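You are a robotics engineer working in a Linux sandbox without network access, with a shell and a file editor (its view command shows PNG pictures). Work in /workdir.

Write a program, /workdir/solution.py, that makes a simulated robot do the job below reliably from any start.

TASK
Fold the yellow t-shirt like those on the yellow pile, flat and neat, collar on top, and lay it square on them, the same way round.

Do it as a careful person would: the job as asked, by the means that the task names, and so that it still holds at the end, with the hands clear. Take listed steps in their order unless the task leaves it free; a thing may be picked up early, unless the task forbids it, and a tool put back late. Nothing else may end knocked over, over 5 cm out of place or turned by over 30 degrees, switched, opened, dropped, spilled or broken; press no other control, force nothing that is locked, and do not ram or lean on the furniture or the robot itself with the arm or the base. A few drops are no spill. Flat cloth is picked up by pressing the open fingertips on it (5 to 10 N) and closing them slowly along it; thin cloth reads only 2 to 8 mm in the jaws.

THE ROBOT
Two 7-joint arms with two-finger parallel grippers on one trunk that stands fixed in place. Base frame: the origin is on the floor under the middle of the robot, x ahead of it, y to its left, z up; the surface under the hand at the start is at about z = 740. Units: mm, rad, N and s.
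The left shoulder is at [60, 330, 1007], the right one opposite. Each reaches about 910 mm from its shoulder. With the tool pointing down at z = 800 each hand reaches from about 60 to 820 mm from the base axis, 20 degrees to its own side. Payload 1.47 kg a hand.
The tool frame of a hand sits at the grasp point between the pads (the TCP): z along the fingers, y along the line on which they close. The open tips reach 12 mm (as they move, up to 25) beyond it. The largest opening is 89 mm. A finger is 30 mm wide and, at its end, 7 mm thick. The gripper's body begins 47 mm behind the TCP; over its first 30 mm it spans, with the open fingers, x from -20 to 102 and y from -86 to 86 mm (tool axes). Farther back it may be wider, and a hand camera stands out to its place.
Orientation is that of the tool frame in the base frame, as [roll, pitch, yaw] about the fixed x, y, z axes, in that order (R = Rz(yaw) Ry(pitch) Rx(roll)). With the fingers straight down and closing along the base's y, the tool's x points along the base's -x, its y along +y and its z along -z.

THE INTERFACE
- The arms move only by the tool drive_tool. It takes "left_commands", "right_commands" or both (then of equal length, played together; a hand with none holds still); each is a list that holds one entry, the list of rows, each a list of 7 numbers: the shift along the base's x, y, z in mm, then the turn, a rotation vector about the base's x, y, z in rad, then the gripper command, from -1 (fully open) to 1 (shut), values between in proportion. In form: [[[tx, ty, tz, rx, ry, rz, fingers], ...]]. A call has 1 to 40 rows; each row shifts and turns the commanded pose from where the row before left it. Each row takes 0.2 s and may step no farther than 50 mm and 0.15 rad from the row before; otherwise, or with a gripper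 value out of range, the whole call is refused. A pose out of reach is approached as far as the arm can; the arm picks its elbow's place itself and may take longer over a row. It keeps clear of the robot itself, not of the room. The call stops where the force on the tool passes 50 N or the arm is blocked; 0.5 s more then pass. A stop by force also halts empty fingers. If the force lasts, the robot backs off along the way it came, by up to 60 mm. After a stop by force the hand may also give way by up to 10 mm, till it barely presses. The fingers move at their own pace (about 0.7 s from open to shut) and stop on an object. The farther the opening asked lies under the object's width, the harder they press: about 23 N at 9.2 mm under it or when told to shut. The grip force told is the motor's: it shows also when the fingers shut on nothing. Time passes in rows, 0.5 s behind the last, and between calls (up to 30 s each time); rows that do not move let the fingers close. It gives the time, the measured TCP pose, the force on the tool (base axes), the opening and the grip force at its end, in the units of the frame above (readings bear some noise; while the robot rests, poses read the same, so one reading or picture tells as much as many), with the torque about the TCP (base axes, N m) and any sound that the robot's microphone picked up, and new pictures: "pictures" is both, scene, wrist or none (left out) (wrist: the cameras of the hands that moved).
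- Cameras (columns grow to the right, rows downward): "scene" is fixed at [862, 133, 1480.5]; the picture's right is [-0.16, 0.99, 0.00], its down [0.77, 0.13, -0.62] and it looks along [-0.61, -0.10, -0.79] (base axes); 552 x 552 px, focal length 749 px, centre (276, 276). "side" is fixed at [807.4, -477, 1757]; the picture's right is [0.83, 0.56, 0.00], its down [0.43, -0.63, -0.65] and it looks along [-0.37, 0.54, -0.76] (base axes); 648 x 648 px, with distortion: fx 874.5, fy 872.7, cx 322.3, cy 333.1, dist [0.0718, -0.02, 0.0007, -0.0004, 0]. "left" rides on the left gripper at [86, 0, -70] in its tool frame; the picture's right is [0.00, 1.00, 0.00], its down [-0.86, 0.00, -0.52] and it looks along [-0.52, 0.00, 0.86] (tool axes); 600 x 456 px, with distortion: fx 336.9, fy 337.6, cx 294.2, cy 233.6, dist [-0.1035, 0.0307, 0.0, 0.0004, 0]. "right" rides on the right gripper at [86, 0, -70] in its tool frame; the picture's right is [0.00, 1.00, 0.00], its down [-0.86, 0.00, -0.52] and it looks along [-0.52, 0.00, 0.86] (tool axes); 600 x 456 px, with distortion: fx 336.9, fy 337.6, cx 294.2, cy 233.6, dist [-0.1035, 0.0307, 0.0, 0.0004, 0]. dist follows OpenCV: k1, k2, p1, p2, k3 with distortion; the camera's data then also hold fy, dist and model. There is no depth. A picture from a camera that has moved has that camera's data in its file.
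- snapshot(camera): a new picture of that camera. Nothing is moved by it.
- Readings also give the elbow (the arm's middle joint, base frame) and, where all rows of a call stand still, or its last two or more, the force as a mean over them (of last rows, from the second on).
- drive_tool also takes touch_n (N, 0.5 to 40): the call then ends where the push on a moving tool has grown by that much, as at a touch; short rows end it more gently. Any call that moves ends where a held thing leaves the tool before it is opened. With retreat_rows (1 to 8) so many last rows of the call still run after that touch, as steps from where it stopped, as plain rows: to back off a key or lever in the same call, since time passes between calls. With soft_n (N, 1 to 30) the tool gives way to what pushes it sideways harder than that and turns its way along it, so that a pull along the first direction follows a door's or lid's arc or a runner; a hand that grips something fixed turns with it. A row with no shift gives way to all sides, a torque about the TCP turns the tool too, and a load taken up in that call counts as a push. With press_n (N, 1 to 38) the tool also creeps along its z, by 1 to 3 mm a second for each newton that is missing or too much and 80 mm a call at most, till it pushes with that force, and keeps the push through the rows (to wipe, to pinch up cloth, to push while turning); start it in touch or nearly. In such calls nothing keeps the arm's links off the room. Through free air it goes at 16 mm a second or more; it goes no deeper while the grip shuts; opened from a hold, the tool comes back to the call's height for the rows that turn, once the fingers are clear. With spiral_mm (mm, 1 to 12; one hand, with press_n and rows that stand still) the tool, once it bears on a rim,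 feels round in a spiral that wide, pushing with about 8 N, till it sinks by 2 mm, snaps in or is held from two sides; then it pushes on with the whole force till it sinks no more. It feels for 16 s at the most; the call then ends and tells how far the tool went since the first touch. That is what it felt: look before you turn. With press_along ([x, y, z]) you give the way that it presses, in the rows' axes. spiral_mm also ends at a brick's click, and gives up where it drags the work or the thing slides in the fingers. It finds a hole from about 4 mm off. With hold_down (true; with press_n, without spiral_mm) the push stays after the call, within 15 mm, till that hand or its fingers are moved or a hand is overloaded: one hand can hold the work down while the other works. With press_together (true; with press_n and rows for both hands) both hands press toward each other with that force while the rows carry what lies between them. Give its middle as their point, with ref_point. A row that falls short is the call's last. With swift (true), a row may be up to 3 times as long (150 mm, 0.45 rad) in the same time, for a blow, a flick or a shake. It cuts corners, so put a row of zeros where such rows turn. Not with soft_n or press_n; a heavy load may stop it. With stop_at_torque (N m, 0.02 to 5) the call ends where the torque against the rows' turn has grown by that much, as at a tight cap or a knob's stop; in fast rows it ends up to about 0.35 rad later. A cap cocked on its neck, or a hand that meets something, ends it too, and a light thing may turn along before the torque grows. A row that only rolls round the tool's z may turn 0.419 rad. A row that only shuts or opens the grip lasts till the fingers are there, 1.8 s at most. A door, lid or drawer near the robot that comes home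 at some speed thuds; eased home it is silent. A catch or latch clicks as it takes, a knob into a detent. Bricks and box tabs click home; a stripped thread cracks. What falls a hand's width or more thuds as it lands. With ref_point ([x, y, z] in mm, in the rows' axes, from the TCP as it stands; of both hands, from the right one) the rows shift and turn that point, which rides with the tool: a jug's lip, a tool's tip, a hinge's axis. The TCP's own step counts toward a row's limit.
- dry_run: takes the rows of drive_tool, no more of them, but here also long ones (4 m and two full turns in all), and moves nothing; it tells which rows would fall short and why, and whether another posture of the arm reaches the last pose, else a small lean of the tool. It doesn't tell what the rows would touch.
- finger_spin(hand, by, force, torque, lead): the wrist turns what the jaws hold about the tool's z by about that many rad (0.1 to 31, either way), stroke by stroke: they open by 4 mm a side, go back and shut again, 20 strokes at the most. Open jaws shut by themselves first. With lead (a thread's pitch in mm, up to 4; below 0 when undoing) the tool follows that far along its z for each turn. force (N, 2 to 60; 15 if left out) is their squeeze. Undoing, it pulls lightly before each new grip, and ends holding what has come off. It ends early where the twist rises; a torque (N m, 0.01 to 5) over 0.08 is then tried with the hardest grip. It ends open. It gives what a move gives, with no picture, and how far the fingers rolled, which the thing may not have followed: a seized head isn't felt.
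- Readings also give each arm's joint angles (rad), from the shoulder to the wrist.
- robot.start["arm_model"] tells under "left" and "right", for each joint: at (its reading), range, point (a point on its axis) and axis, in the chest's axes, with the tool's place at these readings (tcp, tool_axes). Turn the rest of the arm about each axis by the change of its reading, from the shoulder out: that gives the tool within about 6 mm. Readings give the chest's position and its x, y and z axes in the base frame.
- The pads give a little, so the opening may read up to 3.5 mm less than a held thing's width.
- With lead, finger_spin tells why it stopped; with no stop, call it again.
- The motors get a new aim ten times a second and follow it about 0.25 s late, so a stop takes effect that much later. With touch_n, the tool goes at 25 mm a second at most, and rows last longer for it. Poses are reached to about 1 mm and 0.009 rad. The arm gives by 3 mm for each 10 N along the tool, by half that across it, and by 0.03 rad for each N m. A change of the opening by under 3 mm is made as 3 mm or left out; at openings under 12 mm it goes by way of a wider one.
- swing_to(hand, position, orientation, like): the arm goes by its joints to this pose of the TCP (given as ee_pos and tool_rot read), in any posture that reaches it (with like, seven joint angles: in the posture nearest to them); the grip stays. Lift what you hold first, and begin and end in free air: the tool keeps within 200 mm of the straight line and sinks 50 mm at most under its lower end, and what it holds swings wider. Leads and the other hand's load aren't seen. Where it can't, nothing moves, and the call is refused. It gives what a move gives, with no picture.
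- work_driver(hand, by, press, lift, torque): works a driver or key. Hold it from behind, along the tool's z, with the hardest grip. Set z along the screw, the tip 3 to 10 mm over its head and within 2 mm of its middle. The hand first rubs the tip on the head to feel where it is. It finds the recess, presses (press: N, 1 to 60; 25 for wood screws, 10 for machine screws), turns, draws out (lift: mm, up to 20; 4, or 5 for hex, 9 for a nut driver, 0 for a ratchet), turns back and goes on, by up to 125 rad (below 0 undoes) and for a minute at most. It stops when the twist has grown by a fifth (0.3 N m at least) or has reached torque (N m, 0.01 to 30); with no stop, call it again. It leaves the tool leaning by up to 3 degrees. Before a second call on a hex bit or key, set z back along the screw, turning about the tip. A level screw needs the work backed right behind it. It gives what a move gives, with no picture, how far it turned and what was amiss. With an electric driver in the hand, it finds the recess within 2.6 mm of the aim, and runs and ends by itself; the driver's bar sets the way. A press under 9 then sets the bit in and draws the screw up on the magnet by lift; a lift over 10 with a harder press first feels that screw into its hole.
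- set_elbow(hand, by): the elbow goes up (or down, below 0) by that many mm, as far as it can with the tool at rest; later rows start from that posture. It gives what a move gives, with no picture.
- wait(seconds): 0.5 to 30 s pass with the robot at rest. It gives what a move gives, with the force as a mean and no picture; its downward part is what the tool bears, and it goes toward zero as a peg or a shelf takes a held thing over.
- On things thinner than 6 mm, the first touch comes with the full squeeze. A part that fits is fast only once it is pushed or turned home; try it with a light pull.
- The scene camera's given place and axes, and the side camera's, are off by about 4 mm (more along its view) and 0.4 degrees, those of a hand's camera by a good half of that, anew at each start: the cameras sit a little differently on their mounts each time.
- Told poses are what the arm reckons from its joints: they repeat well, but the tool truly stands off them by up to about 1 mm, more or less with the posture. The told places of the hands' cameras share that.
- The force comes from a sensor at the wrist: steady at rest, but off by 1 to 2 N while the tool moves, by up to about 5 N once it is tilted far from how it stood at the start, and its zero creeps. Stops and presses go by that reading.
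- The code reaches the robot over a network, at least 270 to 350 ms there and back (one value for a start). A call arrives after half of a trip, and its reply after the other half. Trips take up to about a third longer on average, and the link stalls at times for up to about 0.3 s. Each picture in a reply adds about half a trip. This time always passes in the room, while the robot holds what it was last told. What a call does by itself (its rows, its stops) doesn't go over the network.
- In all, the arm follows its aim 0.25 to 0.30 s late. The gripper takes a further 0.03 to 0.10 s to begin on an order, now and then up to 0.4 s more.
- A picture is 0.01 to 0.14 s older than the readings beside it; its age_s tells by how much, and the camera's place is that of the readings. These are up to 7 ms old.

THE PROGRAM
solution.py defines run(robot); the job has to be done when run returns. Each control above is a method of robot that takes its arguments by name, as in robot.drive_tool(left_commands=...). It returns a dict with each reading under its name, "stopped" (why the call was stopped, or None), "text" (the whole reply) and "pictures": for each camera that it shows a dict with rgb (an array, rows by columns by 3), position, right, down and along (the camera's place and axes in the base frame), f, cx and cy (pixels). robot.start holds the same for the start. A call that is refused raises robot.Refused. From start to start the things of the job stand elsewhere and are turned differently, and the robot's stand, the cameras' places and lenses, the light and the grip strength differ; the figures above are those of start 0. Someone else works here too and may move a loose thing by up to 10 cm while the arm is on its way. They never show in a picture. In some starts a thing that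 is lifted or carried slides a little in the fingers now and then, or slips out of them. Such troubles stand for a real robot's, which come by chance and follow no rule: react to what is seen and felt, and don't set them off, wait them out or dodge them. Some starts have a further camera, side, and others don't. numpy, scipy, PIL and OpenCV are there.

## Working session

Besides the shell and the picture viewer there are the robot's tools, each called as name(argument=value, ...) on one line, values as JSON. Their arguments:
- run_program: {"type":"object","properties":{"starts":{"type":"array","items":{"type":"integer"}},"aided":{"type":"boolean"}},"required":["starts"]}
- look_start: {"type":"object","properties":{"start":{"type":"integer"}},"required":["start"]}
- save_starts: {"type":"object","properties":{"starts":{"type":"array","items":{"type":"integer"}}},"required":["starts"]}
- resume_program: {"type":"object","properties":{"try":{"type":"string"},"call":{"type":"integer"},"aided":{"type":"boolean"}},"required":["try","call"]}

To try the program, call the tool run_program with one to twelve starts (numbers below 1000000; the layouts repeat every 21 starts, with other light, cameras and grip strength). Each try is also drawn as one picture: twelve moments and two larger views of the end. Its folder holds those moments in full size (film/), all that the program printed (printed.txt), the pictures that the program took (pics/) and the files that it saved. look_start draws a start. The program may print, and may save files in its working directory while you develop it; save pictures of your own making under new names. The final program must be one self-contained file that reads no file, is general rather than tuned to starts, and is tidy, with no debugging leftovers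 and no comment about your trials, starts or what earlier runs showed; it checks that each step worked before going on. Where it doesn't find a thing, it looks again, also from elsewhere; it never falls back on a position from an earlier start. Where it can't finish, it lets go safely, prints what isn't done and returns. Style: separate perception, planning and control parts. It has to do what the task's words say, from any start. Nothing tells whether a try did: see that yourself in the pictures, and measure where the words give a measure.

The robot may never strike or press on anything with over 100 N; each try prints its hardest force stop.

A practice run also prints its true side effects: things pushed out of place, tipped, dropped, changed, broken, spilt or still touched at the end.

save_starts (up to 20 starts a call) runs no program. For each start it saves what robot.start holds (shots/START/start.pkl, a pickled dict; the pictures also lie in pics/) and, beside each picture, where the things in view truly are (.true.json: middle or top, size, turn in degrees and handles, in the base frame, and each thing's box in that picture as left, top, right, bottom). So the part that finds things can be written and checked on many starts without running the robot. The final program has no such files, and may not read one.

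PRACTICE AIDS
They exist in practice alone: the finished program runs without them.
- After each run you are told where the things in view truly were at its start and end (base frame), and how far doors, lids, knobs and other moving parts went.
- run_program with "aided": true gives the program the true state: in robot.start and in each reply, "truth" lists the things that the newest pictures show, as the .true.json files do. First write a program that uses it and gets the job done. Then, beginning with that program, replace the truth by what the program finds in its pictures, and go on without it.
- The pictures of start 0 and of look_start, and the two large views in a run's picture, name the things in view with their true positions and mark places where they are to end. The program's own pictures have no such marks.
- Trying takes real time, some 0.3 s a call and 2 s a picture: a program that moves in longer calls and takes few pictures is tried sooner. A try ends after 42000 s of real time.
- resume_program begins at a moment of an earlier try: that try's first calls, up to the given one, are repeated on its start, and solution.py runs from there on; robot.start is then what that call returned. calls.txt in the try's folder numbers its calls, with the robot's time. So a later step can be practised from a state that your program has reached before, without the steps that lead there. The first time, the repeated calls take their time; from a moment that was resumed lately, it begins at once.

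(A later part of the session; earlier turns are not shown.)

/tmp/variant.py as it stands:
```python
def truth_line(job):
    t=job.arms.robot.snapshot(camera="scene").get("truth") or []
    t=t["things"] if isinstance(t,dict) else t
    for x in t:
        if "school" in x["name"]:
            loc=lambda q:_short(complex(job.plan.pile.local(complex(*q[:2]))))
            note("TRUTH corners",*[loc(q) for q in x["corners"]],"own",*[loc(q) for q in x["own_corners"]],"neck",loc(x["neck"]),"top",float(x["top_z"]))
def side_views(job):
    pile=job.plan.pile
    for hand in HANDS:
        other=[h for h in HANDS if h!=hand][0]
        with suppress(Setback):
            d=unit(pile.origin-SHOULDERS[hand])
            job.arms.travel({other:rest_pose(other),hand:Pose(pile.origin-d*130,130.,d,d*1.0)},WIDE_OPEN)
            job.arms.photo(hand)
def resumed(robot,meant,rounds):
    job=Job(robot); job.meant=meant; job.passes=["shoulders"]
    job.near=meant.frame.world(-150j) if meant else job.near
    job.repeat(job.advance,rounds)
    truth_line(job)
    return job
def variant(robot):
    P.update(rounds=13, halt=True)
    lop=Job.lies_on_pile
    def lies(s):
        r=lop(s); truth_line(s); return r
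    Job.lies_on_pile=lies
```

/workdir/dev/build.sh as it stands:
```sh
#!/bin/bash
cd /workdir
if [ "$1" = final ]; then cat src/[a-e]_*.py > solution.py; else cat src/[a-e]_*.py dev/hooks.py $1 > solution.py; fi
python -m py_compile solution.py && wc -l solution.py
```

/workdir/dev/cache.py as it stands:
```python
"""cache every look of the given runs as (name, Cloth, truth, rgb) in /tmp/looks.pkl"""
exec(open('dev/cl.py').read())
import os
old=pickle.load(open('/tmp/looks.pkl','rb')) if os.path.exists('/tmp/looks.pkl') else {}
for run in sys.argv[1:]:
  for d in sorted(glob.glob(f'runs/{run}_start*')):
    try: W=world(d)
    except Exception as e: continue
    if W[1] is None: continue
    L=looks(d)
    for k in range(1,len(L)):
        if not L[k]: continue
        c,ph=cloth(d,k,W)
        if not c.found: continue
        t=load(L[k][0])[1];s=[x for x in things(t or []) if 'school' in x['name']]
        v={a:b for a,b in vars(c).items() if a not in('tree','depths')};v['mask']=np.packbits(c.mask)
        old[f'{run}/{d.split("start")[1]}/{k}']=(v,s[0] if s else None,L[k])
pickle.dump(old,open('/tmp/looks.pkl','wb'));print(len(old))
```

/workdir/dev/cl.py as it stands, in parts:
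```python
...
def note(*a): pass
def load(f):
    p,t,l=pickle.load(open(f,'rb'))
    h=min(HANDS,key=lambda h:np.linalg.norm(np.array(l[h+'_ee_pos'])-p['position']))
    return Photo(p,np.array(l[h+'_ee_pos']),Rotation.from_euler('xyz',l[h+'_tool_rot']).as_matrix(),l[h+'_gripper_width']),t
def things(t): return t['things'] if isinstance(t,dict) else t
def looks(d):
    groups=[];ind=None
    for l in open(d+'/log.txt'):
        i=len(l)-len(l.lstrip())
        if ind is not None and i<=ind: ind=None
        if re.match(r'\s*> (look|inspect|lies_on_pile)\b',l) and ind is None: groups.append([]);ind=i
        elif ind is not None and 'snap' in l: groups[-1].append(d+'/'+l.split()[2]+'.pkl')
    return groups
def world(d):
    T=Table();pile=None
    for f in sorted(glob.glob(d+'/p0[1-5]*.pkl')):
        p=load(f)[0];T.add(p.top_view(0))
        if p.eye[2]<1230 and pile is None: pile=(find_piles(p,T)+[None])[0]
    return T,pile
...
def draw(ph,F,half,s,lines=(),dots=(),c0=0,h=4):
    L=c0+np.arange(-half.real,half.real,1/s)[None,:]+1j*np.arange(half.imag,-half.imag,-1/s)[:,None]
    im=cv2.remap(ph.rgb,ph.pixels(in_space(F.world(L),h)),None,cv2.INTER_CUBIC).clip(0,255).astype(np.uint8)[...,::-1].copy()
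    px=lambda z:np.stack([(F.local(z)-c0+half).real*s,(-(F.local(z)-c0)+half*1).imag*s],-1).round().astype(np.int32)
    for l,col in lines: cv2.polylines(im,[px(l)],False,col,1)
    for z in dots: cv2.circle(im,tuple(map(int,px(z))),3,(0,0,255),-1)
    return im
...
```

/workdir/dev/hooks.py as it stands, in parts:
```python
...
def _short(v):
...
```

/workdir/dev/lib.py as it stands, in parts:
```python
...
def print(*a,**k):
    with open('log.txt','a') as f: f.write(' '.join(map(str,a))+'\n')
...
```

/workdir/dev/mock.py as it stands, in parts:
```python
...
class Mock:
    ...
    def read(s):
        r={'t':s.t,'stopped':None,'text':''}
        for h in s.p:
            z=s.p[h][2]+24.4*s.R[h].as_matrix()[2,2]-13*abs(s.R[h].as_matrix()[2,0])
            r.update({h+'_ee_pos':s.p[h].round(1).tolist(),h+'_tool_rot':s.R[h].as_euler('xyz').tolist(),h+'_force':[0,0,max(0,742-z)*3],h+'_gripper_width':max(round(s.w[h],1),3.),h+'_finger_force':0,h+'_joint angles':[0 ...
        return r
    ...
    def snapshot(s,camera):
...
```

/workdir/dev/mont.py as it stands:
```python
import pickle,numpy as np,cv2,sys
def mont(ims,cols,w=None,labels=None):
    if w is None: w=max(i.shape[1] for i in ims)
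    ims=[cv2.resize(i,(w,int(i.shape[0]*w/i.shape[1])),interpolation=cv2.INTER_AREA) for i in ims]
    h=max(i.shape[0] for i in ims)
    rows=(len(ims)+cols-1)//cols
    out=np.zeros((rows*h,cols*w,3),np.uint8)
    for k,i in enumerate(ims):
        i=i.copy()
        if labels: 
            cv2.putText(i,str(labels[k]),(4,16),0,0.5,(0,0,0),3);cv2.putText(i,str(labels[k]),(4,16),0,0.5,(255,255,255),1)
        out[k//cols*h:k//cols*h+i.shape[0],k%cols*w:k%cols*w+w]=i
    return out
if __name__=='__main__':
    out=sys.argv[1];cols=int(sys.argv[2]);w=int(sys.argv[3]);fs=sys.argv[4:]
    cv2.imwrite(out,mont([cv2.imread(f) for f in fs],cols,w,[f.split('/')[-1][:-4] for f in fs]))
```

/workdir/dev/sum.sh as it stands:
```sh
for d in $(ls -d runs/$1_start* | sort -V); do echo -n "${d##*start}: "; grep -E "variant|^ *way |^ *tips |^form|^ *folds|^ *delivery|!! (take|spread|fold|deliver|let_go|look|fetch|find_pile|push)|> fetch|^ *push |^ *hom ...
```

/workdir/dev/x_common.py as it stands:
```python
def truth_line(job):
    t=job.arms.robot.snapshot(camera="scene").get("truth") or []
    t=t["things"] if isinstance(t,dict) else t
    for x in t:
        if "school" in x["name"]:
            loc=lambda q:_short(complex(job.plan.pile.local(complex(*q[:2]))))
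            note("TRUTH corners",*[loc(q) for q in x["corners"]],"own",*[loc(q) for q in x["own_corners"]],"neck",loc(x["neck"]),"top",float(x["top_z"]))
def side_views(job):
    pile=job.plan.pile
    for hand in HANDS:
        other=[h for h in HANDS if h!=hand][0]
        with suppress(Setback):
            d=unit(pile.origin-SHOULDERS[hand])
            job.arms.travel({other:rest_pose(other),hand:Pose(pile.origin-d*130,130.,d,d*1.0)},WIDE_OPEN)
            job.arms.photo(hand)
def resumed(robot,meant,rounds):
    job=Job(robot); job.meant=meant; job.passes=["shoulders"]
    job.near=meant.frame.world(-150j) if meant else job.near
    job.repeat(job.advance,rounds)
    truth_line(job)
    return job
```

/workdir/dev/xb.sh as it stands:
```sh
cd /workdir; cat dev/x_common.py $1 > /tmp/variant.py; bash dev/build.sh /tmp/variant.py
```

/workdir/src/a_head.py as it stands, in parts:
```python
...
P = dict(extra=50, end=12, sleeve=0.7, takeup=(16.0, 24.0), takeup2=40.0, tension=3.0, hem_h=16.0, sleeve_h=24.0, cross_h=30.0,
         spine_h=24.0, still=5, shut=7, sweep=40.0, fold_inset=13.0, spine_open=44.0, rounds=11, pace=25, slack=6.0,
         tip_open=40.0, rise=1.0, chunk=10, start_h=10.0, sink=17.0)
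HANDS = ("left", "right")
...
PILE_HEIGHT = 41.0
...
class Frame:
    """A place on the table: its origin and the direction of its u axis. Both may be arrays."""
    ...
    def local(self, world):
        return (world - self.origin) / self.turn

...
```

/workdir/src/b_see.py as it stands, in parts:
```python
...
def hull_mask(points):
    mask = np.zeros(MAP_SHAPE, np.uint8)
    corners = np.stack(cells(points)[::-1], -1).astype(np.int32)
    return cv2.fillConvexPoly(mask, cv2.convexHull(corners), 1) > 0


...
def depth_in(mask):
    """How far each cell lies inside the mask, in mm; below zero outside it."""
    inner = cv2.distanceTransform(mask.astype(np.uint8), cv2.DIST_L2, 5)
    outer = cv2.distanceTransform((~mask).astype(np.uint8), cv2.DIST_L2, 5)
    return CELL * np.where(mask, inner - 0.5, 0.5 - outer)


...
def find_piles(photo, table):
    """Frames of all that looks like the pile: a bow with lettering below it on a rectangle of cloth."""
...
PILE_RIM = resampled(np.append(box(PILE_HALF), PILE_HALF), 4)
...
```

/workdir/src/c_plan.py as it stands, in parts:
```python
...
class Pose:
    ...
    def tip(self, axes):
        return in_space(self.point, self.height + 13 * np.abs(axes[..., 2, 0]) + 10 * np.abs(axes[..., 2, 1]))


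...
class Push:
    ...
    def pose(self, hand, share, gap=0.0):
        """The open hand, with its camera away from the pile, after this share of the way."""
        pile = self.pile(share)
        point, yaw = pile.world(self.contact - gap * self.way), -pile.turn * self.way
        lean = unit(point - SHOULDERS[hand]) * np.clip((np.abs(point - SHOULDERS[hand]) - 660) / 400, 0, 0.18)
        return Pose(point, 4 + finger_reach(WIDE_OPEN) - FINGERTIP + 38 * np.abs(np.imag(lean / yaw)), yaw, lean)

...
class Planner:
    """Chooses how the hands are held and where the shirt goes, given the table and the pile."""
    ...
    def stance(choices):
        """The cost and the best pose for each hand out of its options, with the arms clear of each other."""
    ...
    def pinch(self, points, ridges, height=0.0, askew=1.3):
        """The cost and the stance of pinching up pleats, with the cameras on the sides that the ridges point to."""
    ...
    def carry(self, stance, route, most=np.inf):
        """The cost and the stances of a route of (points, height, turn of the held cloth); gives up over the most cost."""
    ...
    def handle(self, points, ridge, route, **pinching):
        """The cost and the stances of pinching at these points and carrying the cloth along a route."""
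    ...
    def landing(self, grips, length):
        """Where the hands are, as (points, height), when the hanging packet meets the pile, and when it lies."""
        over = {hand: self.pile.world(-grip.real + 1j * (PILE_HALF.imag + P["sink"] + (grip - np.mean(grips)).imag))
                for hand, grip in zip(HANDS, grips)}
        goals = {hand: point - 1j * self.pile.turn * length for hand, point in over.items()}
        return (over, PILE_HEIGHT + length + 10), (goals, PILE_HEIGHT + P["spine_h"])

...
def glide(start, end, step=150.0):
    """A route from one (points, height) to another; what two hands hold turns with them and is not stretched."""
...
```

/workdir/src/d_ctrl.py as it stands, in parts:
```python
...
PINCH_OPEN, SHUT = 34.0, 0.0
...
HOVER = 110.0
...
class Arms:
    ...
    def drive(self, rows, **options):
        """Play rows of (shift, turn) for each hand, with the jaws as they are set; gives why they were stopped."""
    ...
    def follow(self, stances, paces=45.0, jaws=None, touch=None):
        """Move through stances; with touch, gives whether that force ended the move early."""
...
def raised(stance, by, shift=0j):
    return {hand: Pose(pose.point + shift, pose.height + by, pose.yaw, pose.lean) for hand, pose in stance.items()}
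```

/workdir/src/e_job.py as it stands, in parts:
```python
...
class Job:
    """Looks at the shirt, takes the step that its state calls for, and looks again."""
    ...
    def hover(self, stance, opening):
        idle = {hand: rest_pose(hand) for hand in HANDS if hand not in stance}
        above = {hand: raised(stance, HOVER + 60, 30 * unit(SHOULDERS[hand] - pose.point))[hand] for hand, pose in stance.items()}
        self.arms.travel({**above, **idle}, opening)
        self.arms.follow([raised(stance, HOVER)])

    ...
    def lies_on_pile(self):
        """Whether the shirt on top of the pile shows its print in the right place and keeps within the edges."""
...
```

```bash
cd /workdir; bash dev/sum.sh 020 900; grep -E "^ *(offs|TRUTH|top )" runs/020*/log.txt | sed 's/runs.020_start//; s/.log.txt//'; python dev/cache.py 020 | tail -1; python dev/top.py 020_start{21,24,26,31} | sed 's/np.float64//g; s/np.int64//g; s/np.complex128//g'
```

```text
21: |;tips 2.4 @-90 144.8;|;push R @-61 @-61;|;hem 26.8 @-173;| @-168 430.0 {};f[0.1 inf];sh 8.8 @90;|;hem 6.2 @90;| @90 430.0 {};f[0.4 0.4];| @90 434.1 [1];f[0.4];| @90 434.6 [1, -1];f[2.3];| @90 200.0 [1, -1];push R @-58 @-61;| @90 198.2 [1, -1];d1.1;top (-14,-4) 15.0 [1120.0 508.0 164.0 0.0];home @-57 @-61;push R @-57 @-61;home @-62 @-61;
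 t=478.2/2812
24: |;tips 4.2 @-8 153.4;|;tips 1.2 @-90 238.8;|;sh 11.7 @90;|;hem 11.4 @90;| @90 430.0 {};f[1.4 inf];sh 14.0 @82;| @84 430.0 {};f[1.1 0.6];| @84 431.2 [1];f[0.6];| @84 432.3 [1, -1];f[2.4];| @84 196.1 [1, -1];push R @-63 @-55;| @84 198.2 [1, -1];d1.3;top (-9,10) 2.9 [0.0 0.0 0.0 0.0];home @-50 @-63;push R @-50 @-63;home @-65 @-63;
 t=528.3/4134
26: |;push R @-72 @-55;|;tips 1.0 @-90 143.2;|;hem 26.1 @-173;|;sh 4.2 @90;| @90 430.0 {};f[0.2 0.2];| @90 434.0 [1];f[0.3];| @90 434.0 [1, -1];f[1.4];| @90 206.0 [1, -1];d1.2;top (-7,22) 9.4 [344.0 0.0 0.0 0.0];home @-50 @-72;push R @-50 @-72;home @-74 @-72;
 t=398.3/2531
31: |;push R @-88 @-79;|;tips 0.4 @-90 148.4;|;hem 25.8 @-173;|;sh 4.1 @82;|;hem 2.5 @82;| @83 430.0 {};f[0.5 0.0];| @83 439.3 [1];f[0.0];| @83 440.3 [1, -1];f[1.6];| @83 206.4 [1, -1];d1.1;top (-1,9) 0.7 [0.0 0.0 0.0 0.0];home @-81 @-88;push R @-81 @-88;home @-86 @-88;
 t=470.2/2793
33: |;push L @-78 @-78;|;tips 2.4 @-90 145.2;|;hem 27.0 @-173;|;sh 6.7 @90;| @93 430.0 {};f[0.2 0.2];| @93 429.4 [1];f[0.1];| @93 430.2 [1, -1];f[2.3];|;> fetch arr(11,);|;!! spread ('the cloth slipped out of the fingers');|;tips 1.8 @-90 177.5;|;tips 0.7 @90 254.6;|;hem 5.2 @90;| @91 430.0 {};sh 26.5 @-8;home @-79 @-78;push R @-79 @-95;home @-92 @-78;push R @-92 @-95;home @-88 @-78;push L @-88 @-95;home @-95 @-78;push R @-95 @-95;home @-89 @-78;push L @-89 @-95;
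 t=800.8/5932
39: |;tips 2.4 @-8 148.1;|;push R @-119 @-59;|;hem 29.6 @90;|;sh 27.0 @-8;| @-8 430.0 {};hem 7.3 @90;| @92 430.0 {};f[1.9 2.1];|;hem inf;tips 2.3 @-8 153.5;|;hem 7.4 @90;|;sh inf;hem 9.6 @90;|;sh inf;> fetch arr(11,);|;tips 1.6 @-90 178.8;|;sh 32.5 @-15;|;hem 6.9 @90;home @-63 @-119;push R @-63 @-119;home @-120 @-119;
 t=882.0/6593
21:offs 434.10 [-1 1 0 4 6 4 2 2]
21:offs 434.61 [-2 2 2 4 6 8 10 12] [-5 -2 -4 -2 -2 -3 -3 -5]
21:offs 200.00 [-1 0 0 0 0 1 4 5] [-1 -2 -1 0 0 -1 0 1]
21:offs 198.23 [1 0 1 2 2 3 4 6] [-3 -4 -3 -2 -2 -3 -2 1]
21:  top (-14,-4) 15.04 [1120.00 508.00 164.00 0.00]
21:TRUTH corners (84,96) (-102,64) (-78,-115) (87,-89) own (-47,44) (35,80) (-9,13) (-70,-3) neck (-20,86) top 822.00
24:offs 431.22 [-15 -7 -4 0 1 2 2 -1]
24:offs 432.39 [-13 -7 -4 0 1 2 3 0] [0 0 -2 -3 -4 -8 -9 -12]
24:offs 196.19 [-4 -1 2 3 4 4 6 5] [1 1 -1 -2 -3 -5 -7 -8]
24:offs 198.27 [-4 -1 2 4 5 5 6 5] [1 0 -1 -2 -3 -6 -7 -9]
24:  top (-9,10) 2.92 [0.00 0.00 0.00 0.00]
24:TRUTH corners (81,94) (-84,99) (-82,-104) (77,-89) own (-39,78) (23,83) (57,32) (-54,40) neck (-6,100) top 823.00
26:offs 434.00 [4 4 2 4 4 4 0 -4]
26:offs 434.00 [4 4 2 4 4 4 0 -4] [-8 -7 -7 -2 -4 -3 -3 -8]
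26:offs 206.00 [4 5 6 4 3 2 2 3] [-8 -7 -6 -5 -4 -4 -2 -1]
26:  top (-7,22) 9.46 [344.00 0.00 0.00 0.00]
26:TRUTH corners (79,119) (-103,90) (-71,-114) (82,-98) own (-52,65) (44,69) (50,26) (-33,33) neck (-6,114) top 822.00
31:offs 439.36 [-6 -6 -6 -3 -2 -3 -5 -7]
31:offs 440.32 [-8 -8 -8 -5 -4 -6 -7 -10] [2 2 -1 0 2 3 3 -1]
31:offs 206.43 [-9 -8 -5 -4 -1 2 5 8] [4 4 3 0 -2 -4 -7 -9]
31:  top (-1,9) 0.73 [0.00 0.00 0.00 0.00]
31:TRUTH corners (85,104) (-78,104) (-77,-109) (74,-102) own (-35,81) (31,85) (37,30) (-40,13) neck (-3,102) top 818.00
33:offs 429.43 [1 1 1 5 7 7 5 1]
33:offs 430.23 [1 3 3 6 7 7 7 3] [-7 -8 -8 -7 -7 -7 -6 -5]
33:offs 191.86 [3 1 1 0 -1 -3 -5 -3] [-8 -7 -5 -3 -3 -1 0 2]
39:offs 432.15 [16 12 10 8 5 3 2 -2]
445
020_start21 p43_right bows [(4088), (1188)] ((-14-4j), 15.0) over [(1120.0), (364.0), (36.0), (0.0)] eye (-2+1j) 822.0
020_start24 p44_right bows [(1252), (596), (320)] ((-9+10j), 2.9) over [(0.0), (0.0), (0.0), (0.0)] eye (-2+0j) 823.0
020_start26 p37_right bows [(1228)] ((-7+22j), 9.5) over [(344.0), (0.0), (0.0), (0.0)] eye (-1-2j) 822.0
020_start31 p42_right bows [(1348), (616)] ((-1+9j), 0.7) over [(0.0), (0.0), (0.0), (0.0)] eye (-1-1j) 818.0
```

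View /workdir/view/a.png

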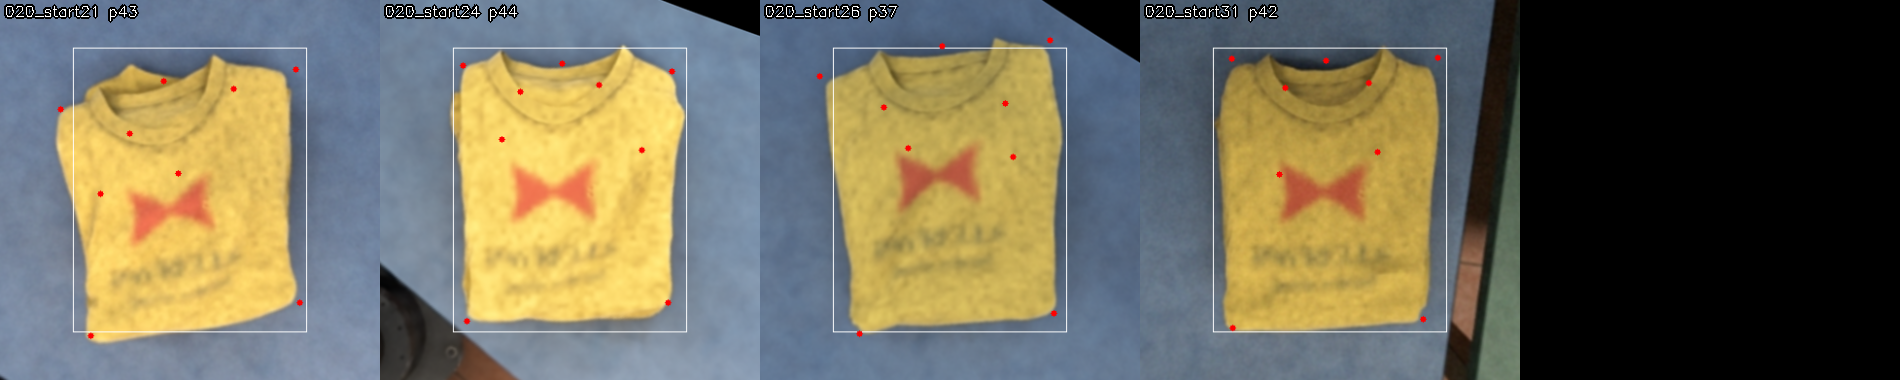

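```bash
cd /workdir; cat > dev/pk.py <<'E'
"""pk.py run_start... : the strip and the packet on the table in the fold frame, and the packet on the pile"""
exec(open('dev/cl.py').read())
ims=[];lab=[]
for d in sys.argv[1:]:
    d='runs/'+d;W=world(d);L=looks(d);txt=open(d+'/log.txt').read().split('\n');last=None;F=None;seq=[]
    for i,l in enumerate(txt):
        if 'snap' in l: last=l.split()[2]
        m=re.match(r'form F\[\((-?\d+),(-?\d+)\) (-?\d+)\] (\S+) (.*)',l)
        if m:
            F=Frame(complex(int(m[1]),int(m[2])),np.exp(1j*np.radians(int(m[3]))))
            if m[5]=='{}': seq=[]
            seq.append((last,F,float(m[4])))
        if '> deliver' in l:
            grips=[complex(int(a),int(b)) for a,b in re.findall(r'P\[\((-?\d+),(-?\d+)\)',txt[i+2])]
            for f,F,n in [seq[0],seq[2],seq[-1]]:
                ph,t=load(f'{d}/{f}.pkl');s=[x for x in things(t or []) if 'school' in x['name']]
                dots=[complex(*q[:2]) for q in s[0]['own_corners']+[s[0]['neck']]] if s else []
                if n>300: ims.append(draw(ph,F,250+250j,.76,[(F.world(np.array([0,-430j])),(255,255,255))],dots=dots,c0=-215j,h=10))
                else: ims.append(draw(ph,F,146+146j,1.3,[(F.world(np.array([0,-230j])),(255,255,255)),(np.array(grips),(255,0,0))],dots=dots,c0=-105j,h=20))
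                lab.append(d[5:]+' '+f[:3])
        m=re.match(r'\s*top \(',l)
        if m:
            ph,t=load(f'{d}/{last}.pkl');j=max(k for k in range(i) if '> find_pile' in txt[k]);g=next(x.split()[2] for x in txt[j:] if 'snap' in x)
            pile=find_piles(load(f'{d}/{g}.pkl')[0],W[0])[0];s=[x for x in things(t or []) if 'school' in x['name']]
            ims.append(draw(ph,pile,146+146j,1.3,[(pile.world(PILE_RIM),(255,255,255))],h=70,dots=[complex(*q[:2]) for q in s[0]['own_corners']+[s[0]['neck']]] if s else []));lab.append(l.strip()[:24])
cv2.imwrite('view/a.png',mont(ims,4,380,lab))
E
python dev/pk.py 020_start{21,26,24,31}; for s in 21 26 24 31; do grep -A18 "> deliver" runs/020_start$s/log.txt | grep -E "take|drive(12|2[0-9]|3[0-9]) |piles" | cut -c1-230 | sed -E 's/ J\[[^]]*\] ey-?[0-9]+//g; s/t=[0-9.\/]+//'; done
```

```text
  > take {l:P[(550,203) h0 yaw91 lean0.20@-89] r:P[(550,65) h0 yaw-74 lean0.00@0]} 44.00 20.00
    #172 drive12  l:[550.5 207.9 772.1]F[-0.4 -0.5  5.9]w8.0 r:[551.5  66.1 772.6]F[-1.1 -0.2  6.1]w7.2  
  #173 drive23  l:[ 682.2   65.4 1012.9]F[ 1.2 -1.7 -1.3]w7.6 r:[ 750.3  -62.5 1013. ]F[-0.9  1.2 -0.4]w6.8  
    piles [(3,2)]
  #176 drive21  l:[527.7 -39.2 835.3]F[ 1.1 -0.6 -0.3]w7.2 r:[ 589.4 -166.7  830.7]F[-0.3  0.9  0.2]w6.8  
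  > take {l:P[(522,159) h0 yaw-92 lean0.50@-92] r:P[(515,27) h0 yaw-92 lean0.20@88]} 44.00 20.00
    #137 drive12  l:[493.2 181.4 937.4]F[-0.2  1.   0. ]w44.0 r:[490.9   4.3 936.6]F[-0.5  0.2 -0.7]w43.6  
    #145 drive12  l:[522.8 170.2 772.4]F[-0.7  1.5  5.9]w6.4 r:[516.3  23.2 772. ]F[0.6 0.6 6.2]w7.2  
  #146 drive26  l:[ 642.6 -124.8 1022.9]F[-0.1  0.9 -0.5]w4.4 r:[ 725.8 -246.2 1019.6]F[-0.6  0.5 -0.6]w6.8  
    piles [(4,2)]
  > take {l:P[(576,152) h0 yaw88 lean0.20@-92] r:P[(572,25) h0 yaw-77 lean0.00@0]} 44.00 20.00
    #188 drive12  l:[578.1 156.4 771.4]F[-0.5 -0.3  6.1]w7.2 r:[573.1  25.5 772.7]F[-0.5 -1.   5.9]w8.4  
  #189 drive23  l:[ 642.1   -7.9 1013.4]F[ 0.9 -1.4 -0.7]w6.8 r:[ 722.4 -121.8 1012.2]F[-2.6  0.2  1.3]w7.6  
    piles []
  #192 drive21  l:[ 504.1 -133.4  833.5]F[ 0.4 -0.4 -0.6]w6.5 r:[ 570.8 -249.2  830.3]F[-1.7 -0.2  1.7]w7.6  
  > take {l:P[(518,181) h0 yaw90 lean0.00@0] r:P[(514,53) h0 yaw-90 lean0.20@90]} 44.00 20.00
    #160 drive12  l:[519.5 180.  772.9]F[-0.6 -0.7  5.9]w7.7 r:[514.7  49.  771.3]F[-1.  -0.1  6.6]w7.7  
  #162 drive28  l:[ 634.8 -159.6 1021.8]F[ 1.9 -4.5 -1.5]w6.8 r:[ 661.2 -294.2 1018.3]F[-1.9  3.6  0.3]w6.8  
    piles [(-6,11) (4,3)]
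```

View /workdir/view/a.png

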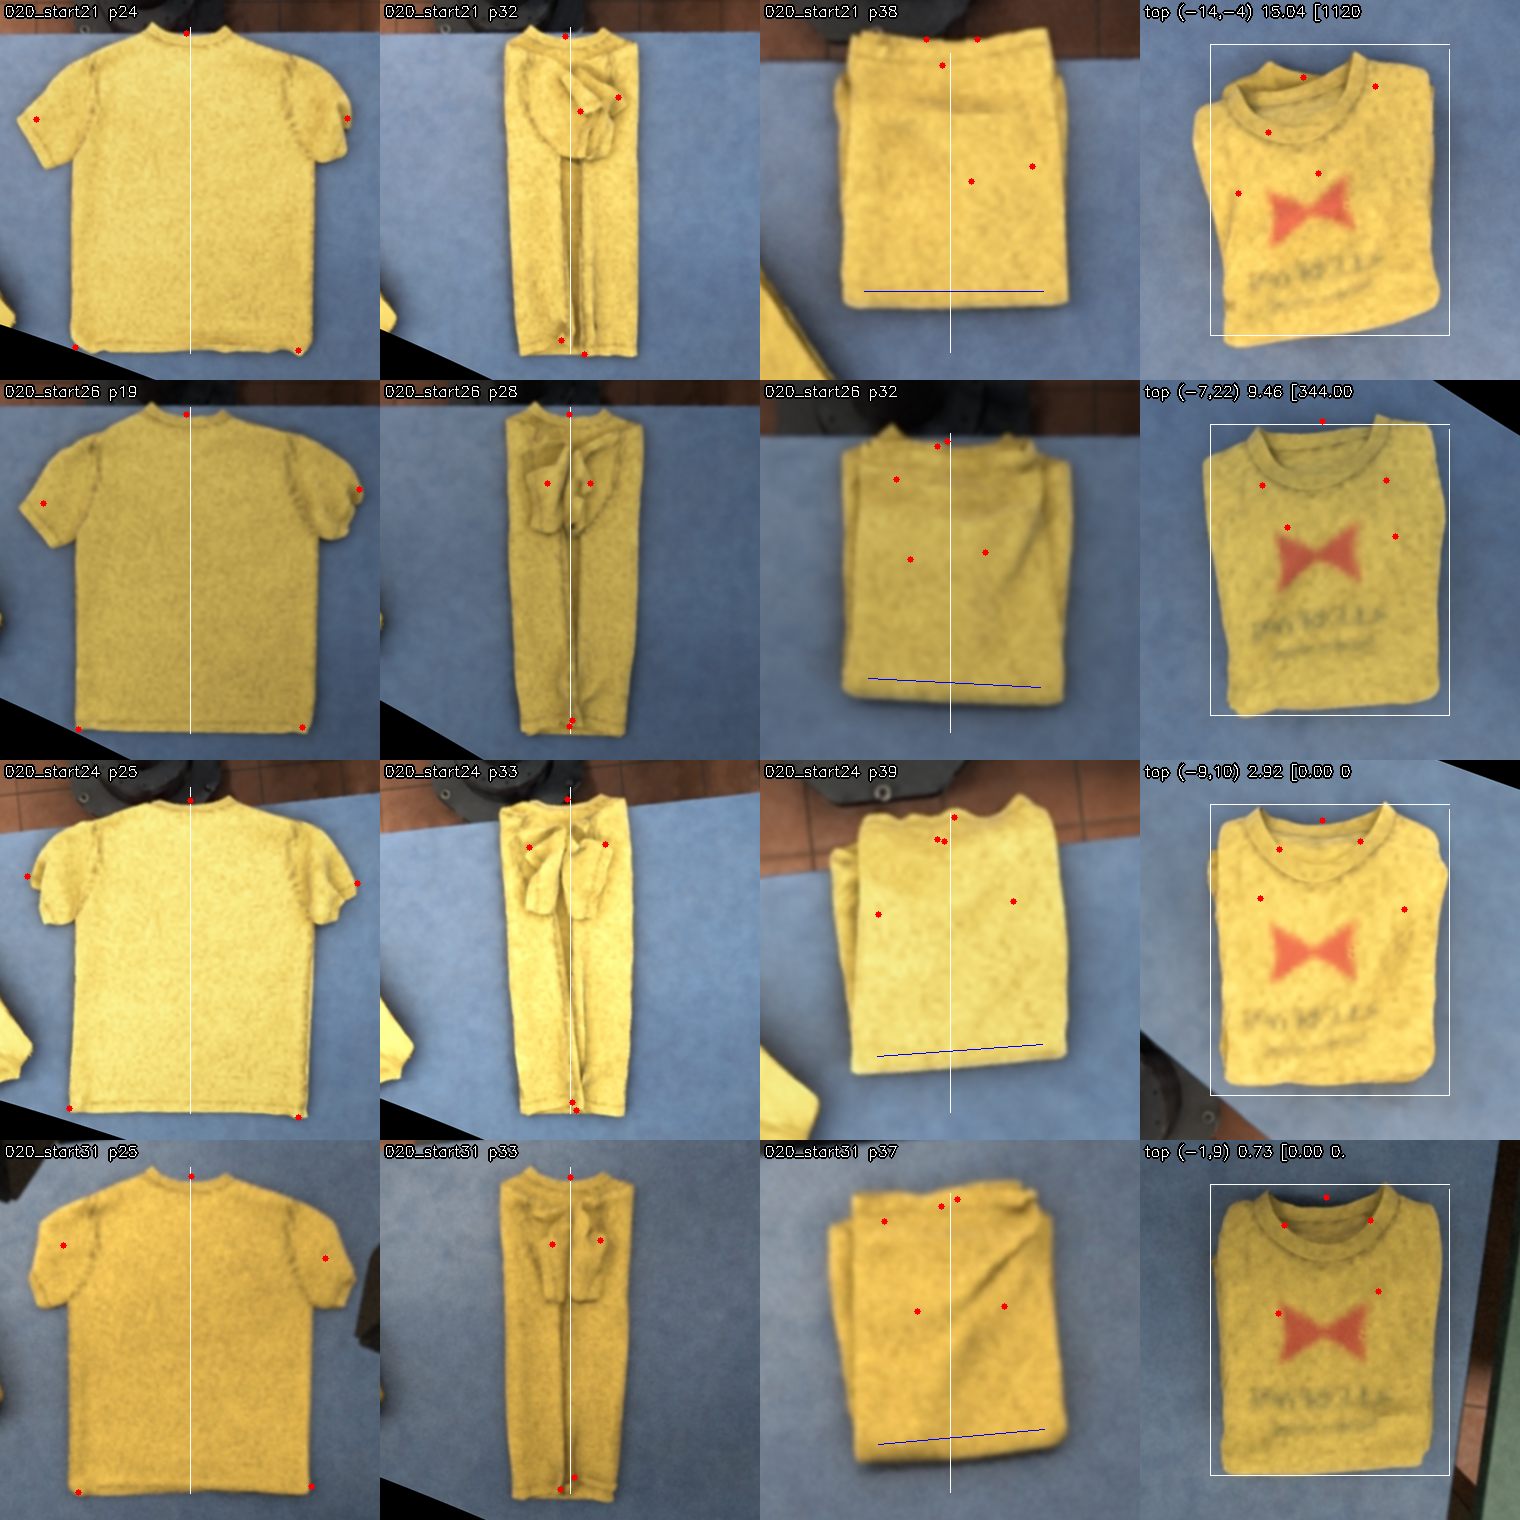

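```bash
cd /workdir; grep -B14 "> deliver" runs/020_start21/log.txt | grep -E "pile|push|form" | cut -c1-200; grep -E "^ *home" runs/020_start21/log.txt; sed -n 168,180p runs/020_start21/calls.txt; python - <<'E'
exec(open('dev/cl.py').read())
T,_=world('runs/020_start21')
for f in sorted(glob.glob('runs/020_start21/p3[5-9]*')):
    p=find_piles(load(f)[0],T); print(f,[(np.round(x.origin,1),round(np.degrees(np.angle(x.turn)),1)) for x in p])
print(T.front,T.walls)
E
```

```text
> find_pile
< find_pile True
form F[(367,131) 90] 198.23 [1, -1]
  home F[(615,-67) -57] F[(736,-241) -61]
  home F[(736,-245) -62] F[(736,-241) -61]
168 413.1 s snapshot
169 413.7 s snapshot
170 415.3 s drive_tool
171 418.0 s drive_tool
172 423.3 s drive_tool
173 428.9 s drive_tool
174 429.3 s snapshot
175 429.8 s snapshot
176 436.0 s drive_tool
177 437.5 s drive_tool
178 439.6 s drive_tool
179 443.3 s drive_tool
180 444.5 s drive_tool
runs/020_start21/p35_right.pkl [(np.complex128(716-211j), np.float64(-57.7))]
runs/020_start21/p36_left.pkl []
runs/020_start21/p37_right.pkl [(np.complex128(615.2-67.8j), np.float64(-57.4))]
runs/020_start21/p38_right.pkl [(np.complex128(613.8-63.8j), np.float64(-58.5))]
runs/020_start21/p39_left.pkl []
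364.0 (np.float64(-844.0), np.float64(752.0))
```

```bash
cd /workdir; cat > dev/x3.py <<'E'
def stub(robot, pile, front, walls):
    job=Job(robot); T=job.table
    T.top=hull_mask(np.array([front-620j,front+750j,1150+750j,1150-620j])); T.margins=depth_in(T.top); T.front=front; T.walls=walls
    job.plan=Planner(T,pile); return job
def truth(job,label,hand="left"):
    t=job.arms.robot.snapshot(camera=hand).get("truth") or []
    t=t["things"] if isinstance(t,dict) else t
    loc=lambda q:_short(complex(job.plan.pile.local(complex(*q[:2]))))
    note(label,"tips",*[loc(job.arms.tip(h)) for h in HANDS],*[job.arms.pose(h) for h in HANDS])
    for x in t:
        if "school" in x["name"]: note("TRUTH",label,*[loc(q) for q in x["corners"]],"own",*[loc(q) for q in x["own_corners"]],"neck",loc(x["neck"]),"top",float(x["top_z"]))
def exp(robot):
    job=stub(robot,Frame(615.2-67.8j,np.exp(1j*np.radians(-57.4))),364.,(-844.,752.)); a=job.arms; plan=job.plan
    a.jaws={h:SHUT for h in HANDS}
    grips=np.array([69-183j,-69-183j]); L=198.; away=-1j*plan.pile.turn
    truth(job,"hang")
    _,descent=plan.carry(a.stance(),plan.descent(grips,L))
    for k,mode in enumerate(["steps","plain","plain","steps"]):
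        a.carry(descent,15); truth(job,"laid")
        st=descent[-1]
        if mode=="steps":
            a.follow([raised(st,0,away*17)],6,jaws=PINCH_OPEN); truth(job,"opened")
            a.follow([raised(st,by,away*d) for by,d in ((2,40),(30,48),(HOVER,48))],[12,20,45]); truth(job,"swept")
        else:
            a.follow([raised(st,0,0j)],6,jaws=PINCH_OPEN); a.drive({h:[np.zeros(6)] for h in HANDS}); truth(job,"opened")
            a.follow([raised(st,30),raised(st,HOVER)],[10,45]); truth(job,"lifted")
        job.top=None; job.lies_on_pile()
        if k==3: break
        pts={h:p.point+away*4 for h,p in st.items()}
        over=plan.landing(grips,L)[0]; down=plan.descent(grips,L)
        up=[(pts,PILE_HEIGHT+40.,1)]+glide((pts,PILE_HEIGHT+40.),over,120.)
        cost,sts=plan.handle(pts,plan.pile.turn,up+down,askew=0.55,height=PILE_HEIGHT)
        note("again",cost)
        job.hover(sts[0],44.); a.pinch(sts[0],44.,20.); a.carry(sts[1:-len(down)],25); truth(job,"hang"); descent=sts[-len(down):]
def variant(robot):
    global _run
    P.update(halt=True); _run=exp
E
bash dev/xb.sh dev/x3.py
```

```text
1792 solution.py
```

resume_program(try="020_start21", call=173, aided=true)

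```text
start 21: the program ran to its end; ended at 579 s after 62 calls; force stops 0; side effects: school pile was pushed out of place; picture: runs/021_start21/film.png
truly, at the start (base frame, mm): yellow school t-shirt middle [549.0, 94.0, 766.0], its own corners (two of the hem, then the upper outer ends) [[565.0, 84.0, 741.0], [543.0, 147.0, 741.0], [528.0, 186.0, 745.0], [600.0, 9.0, 741.0]], the middle of its top edge [570.0, 207.0, 741.0], 24% lying open
truly, at the end (base frame, mm): yellow school t-shirt middle [619.0, -72.0, 793.0], its own corners (two of the hem, then the upper outer ends) [[725.0, 15.0, 758.0], [729.0, -43.0, 792.0], [663.0, -52.0, 793.0], [648.0, -33.0, 800.0]], the middle of its top edge [671.0, -24.0, 796.0], 30% lying open; folded yellow t-shirt middle [617.0, -71.0, 771.0], turned -58.0 degrees; folded yellow t-shirt middle [618.0, -76.0, 750.0], turned -60.0 degrees
```

```bash
cd /workdir; ls; ls runs; wc -l src/*; grep -E "TRUTH|tips|top |again" runs/021_start21/log.txt | cut -c1-260
```

```text
__pycache__
dev
pics
runs
shots
solution.py
src
start0
view
002_start1
003_start0
004_start0
004_start11
004_start8
004_start9
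005_start0
005_start1
005_start13
005_start16
005_start17
005_start18
005_start5
005_start7
006_start5
007_start1
008_start1
009_start0
009_start10
009_start12
009_start13
009_start15
009_start17
009_start18
009_start19
009_start2
009_start3
009_start4
009_start6
010_start0
010_start1
010_start13
010_start15
010_start16
010_start17
010_start18
010_start2
010_start3
010_start5
010_start7
010_start8
011_start0
011_start1
011_start10
011_start13
011_start16
011_start17
011_start18
011_start2
011_start3
011_start5
011_start7
011_start8
012_start7
013_start7
014_start0
014_start1
014_start10
014_start13
014_start15
014_start17
014_start18
014_start3
014_start4
014_start5
014_start6
014_start9
015_start12
015_start18
016_start1
016_start10
016_start13
016_start14
016_start17
016_start18
016_start19
016_start3
016_start5
016_start6
016_start7
016_start9
017_start1
018_start1
018_start13
018_start16
018_start2
018_start7
018_start8
019_start0
019_start13
019_start18
019_start19
019_start3
019_start4
019_start9
020_start21
020_start24
020_start26
020_start31
020_start33
020_start39
021_start21
  125 src/a_head.py
  419 src/b_see.py
  542 src/c_plan.py
  191 src/d_ctrl.py
  399 src/e_job.py
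 1676 total
hang tips (-69,128) (69,128) P[(686,60) h245 yaw107 lean0.29@-60] P[(760,-57) h245 yaw-42 lean0.50@29]
TRUTH hang (96,151) (-84,133) (-84,72) (72,89) own (-35,106) (35,123) (-6,102) (-60,121) neck (3,142) top 1011.00
laid tips (-69,-68) (68,-69) P[(521,-47) h67 yaw90 lean0.30@-148] P[(594,-162) h64 yaw-41 lean0.50@60]
TRUTH laid (76,101) (-100,65) (-86,-76) (91,-63) own (-52,72) (27,64) (-8,10) (-65,-2) neck (-18,94) top 830.00
opened tips (-70,-87) (70,-85) P[(504,-56) h64 yaw90 lean0.30@-150] P[(581,-173) h65 yaw-41 lean0.50@60]
TRUTH opened (74,103) (-100,66) (-71,-103) (86,-87) own (-52,74) (27,64) (-8,10) (-66,-1) neck (-19,95) top 828.00
swept tips (-69,-116) (69,-118) P[(480,-72) h176 yaw89 lean0.30@-150] P[(553,-189) h175 yaw-41 lean0.49@60]
TRUTH swept (79,99) (-100,66) (-80,-111) (86,-89) own (-52,74) (27,64) (-8,10) (-67,-0) neck (-19,95) top 821.00
  top (-16,-2) 16.57 [800.00 232.00 0.00 0.00]
again 0.69
hang tips (-70,126) (68,127) P[(684,59) h244 yaw-73 lean0.69@-61] P[(759,-57) h244 yaw-57 lean0.49@30]
TRUTH hang (84,199) (-95,177) (-56,65) (91,125) own (-21,115) (41,145) (0,118) (-30,112) neck (-8,152) top 1018.00
laid tips (-69,-68) (68,-67) P[(521,-46) h65 yaw-72 lean0.50@-75] P[(595,-162) h65 yaw-57 lean0.30@60]
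TRUTH laid (91,101) (-105,54) (-77,-82) (90,-69) own (-31,75) (28,103) (-3,35) (-30,30) neck (-13,87) top 834.00
opened tips (-69,-68) (69,-69) P[(521,-47) h65 yaw-72 lean0.50@-75] P[(594,-163) h65 yaw-57 lean0.30@61]
TRUTH opened (91,101) (-104,56) (-77,-91) (89,-80) own (-31,78) (29,104) (-3,35) (-31,31) neck (-13,89) top 824.00
lifted tips (-70,-69) (70,-70) P[(519,-46) h174 yaw-72 lean0.50@-76] P[(594,-164) h175 yaw-58 lean0.30@59]
TRUTH lifted (91,101) (-104,56) (-77,-91) (90,-81) own (-31,78) (29,104) (-3,35) (-31,31) neck (-14,88) top 823.00
  top (-17,-16) 10.23 [620.00 192.00 0.00 0.00]
again 0.69
hang tips (-70,127) (68,127) P[(685,60) h244 yaw-73 lean0.70@-61] P[(759,-56) h245 yaw-57 lean0.49@30]
TRUTH hang (91,199) (-107,132) (-54,90) (91,128) own (-16,119) (41,157) (8,130) (-21,131) neck (-10,165) top 1020.00
laid tips (-69,-68) (70,-69) P[(521,-46) h65 yaw-73 lean0.50@-75] P[(595,-164) h65 yaw-58 lean0.30@60]
TRUTH laid (108,91) (-102,53) (-89,-64) (89,-73) own (-18,110) (47,104) (9,46) (-20,32) neck (-17,82) top 836.00
opened tips (-69,-69) (68,-68) P[(520,-47) h65 yaw-73 lean0.50@-75] P[(594,-162) h65 yaw-57 lean0.30@60]
TRUTH opened (109,92) (-72,84) (-81,-81) (88,-84) own (-19,111) (46,105) (9,46) (-19,32) neck (-18,83) top 828.00
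lifted tips (-70,-69) (69,-70) P[(519,-46) h175 yaw-72 lean0.49@-75] P[(593,-164) h175 yaw-58 lean0.29@60]
TRUTH lifted (109,92) (-72,84) (-83,-92) (91,-89) own (-19,111) (46,105) (9,46) (-19,32) neck (-17,83) top 821.00
  top (-17,-22) 8.67 [636.00 80.00 0.00 0.00]
again 0.69
hang tips (-69,126) (69,127) P[(684,58) h244 yaw-73 lean0.70@-61] P[(759,-58) h244 yaw-58 lean0.49@30]
TRUTH hang (112,193) (-105,155) (-71,108) (85,112) own (-6,134) (58,151) (16,145) (-11,143) neck (3,160) top 1015.00
laid tips (-70,-68) (68,-67) P[(520,-45) h65 yaw-72 lean0.50@-74] P[(595,-162) h65 yaw-57 lean0.30@61]
TRUTH laid (110,104) (-52,134) (-90,-64) (90,-72) own (-11,137) (41,109) (13,48) (-12,46) neck (-7,69) top 831.00
opened tips (-69,-86) (69,-86) P[(506,-56) h65 yaw-72 lean0.50@-75] P[(580,-173) h66 yaw-58 lean0.31@60]
TRUTH opened (111,103) (-52,134) (-82,-87) (86,-86) own (-11,137) (40,109) (12,49) (-12,46) neck (-7,70) top 824.00
swept tips (-70,-117) (69,-118) P[(479,-72) h175 yaw-73 lean0.50@-75] P[(553,-189) h174 yaw-57 lean0.29@58]
TRUTH swept (110,104) (-52,134) (-81,-91) (85,-92) own (-11,137) (40,109) (12,49) (-12,46) neck (-7,71) top 821.00
  top (-16,-31) 4.70 [2092.00 848.00 112.00 0.00]
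```

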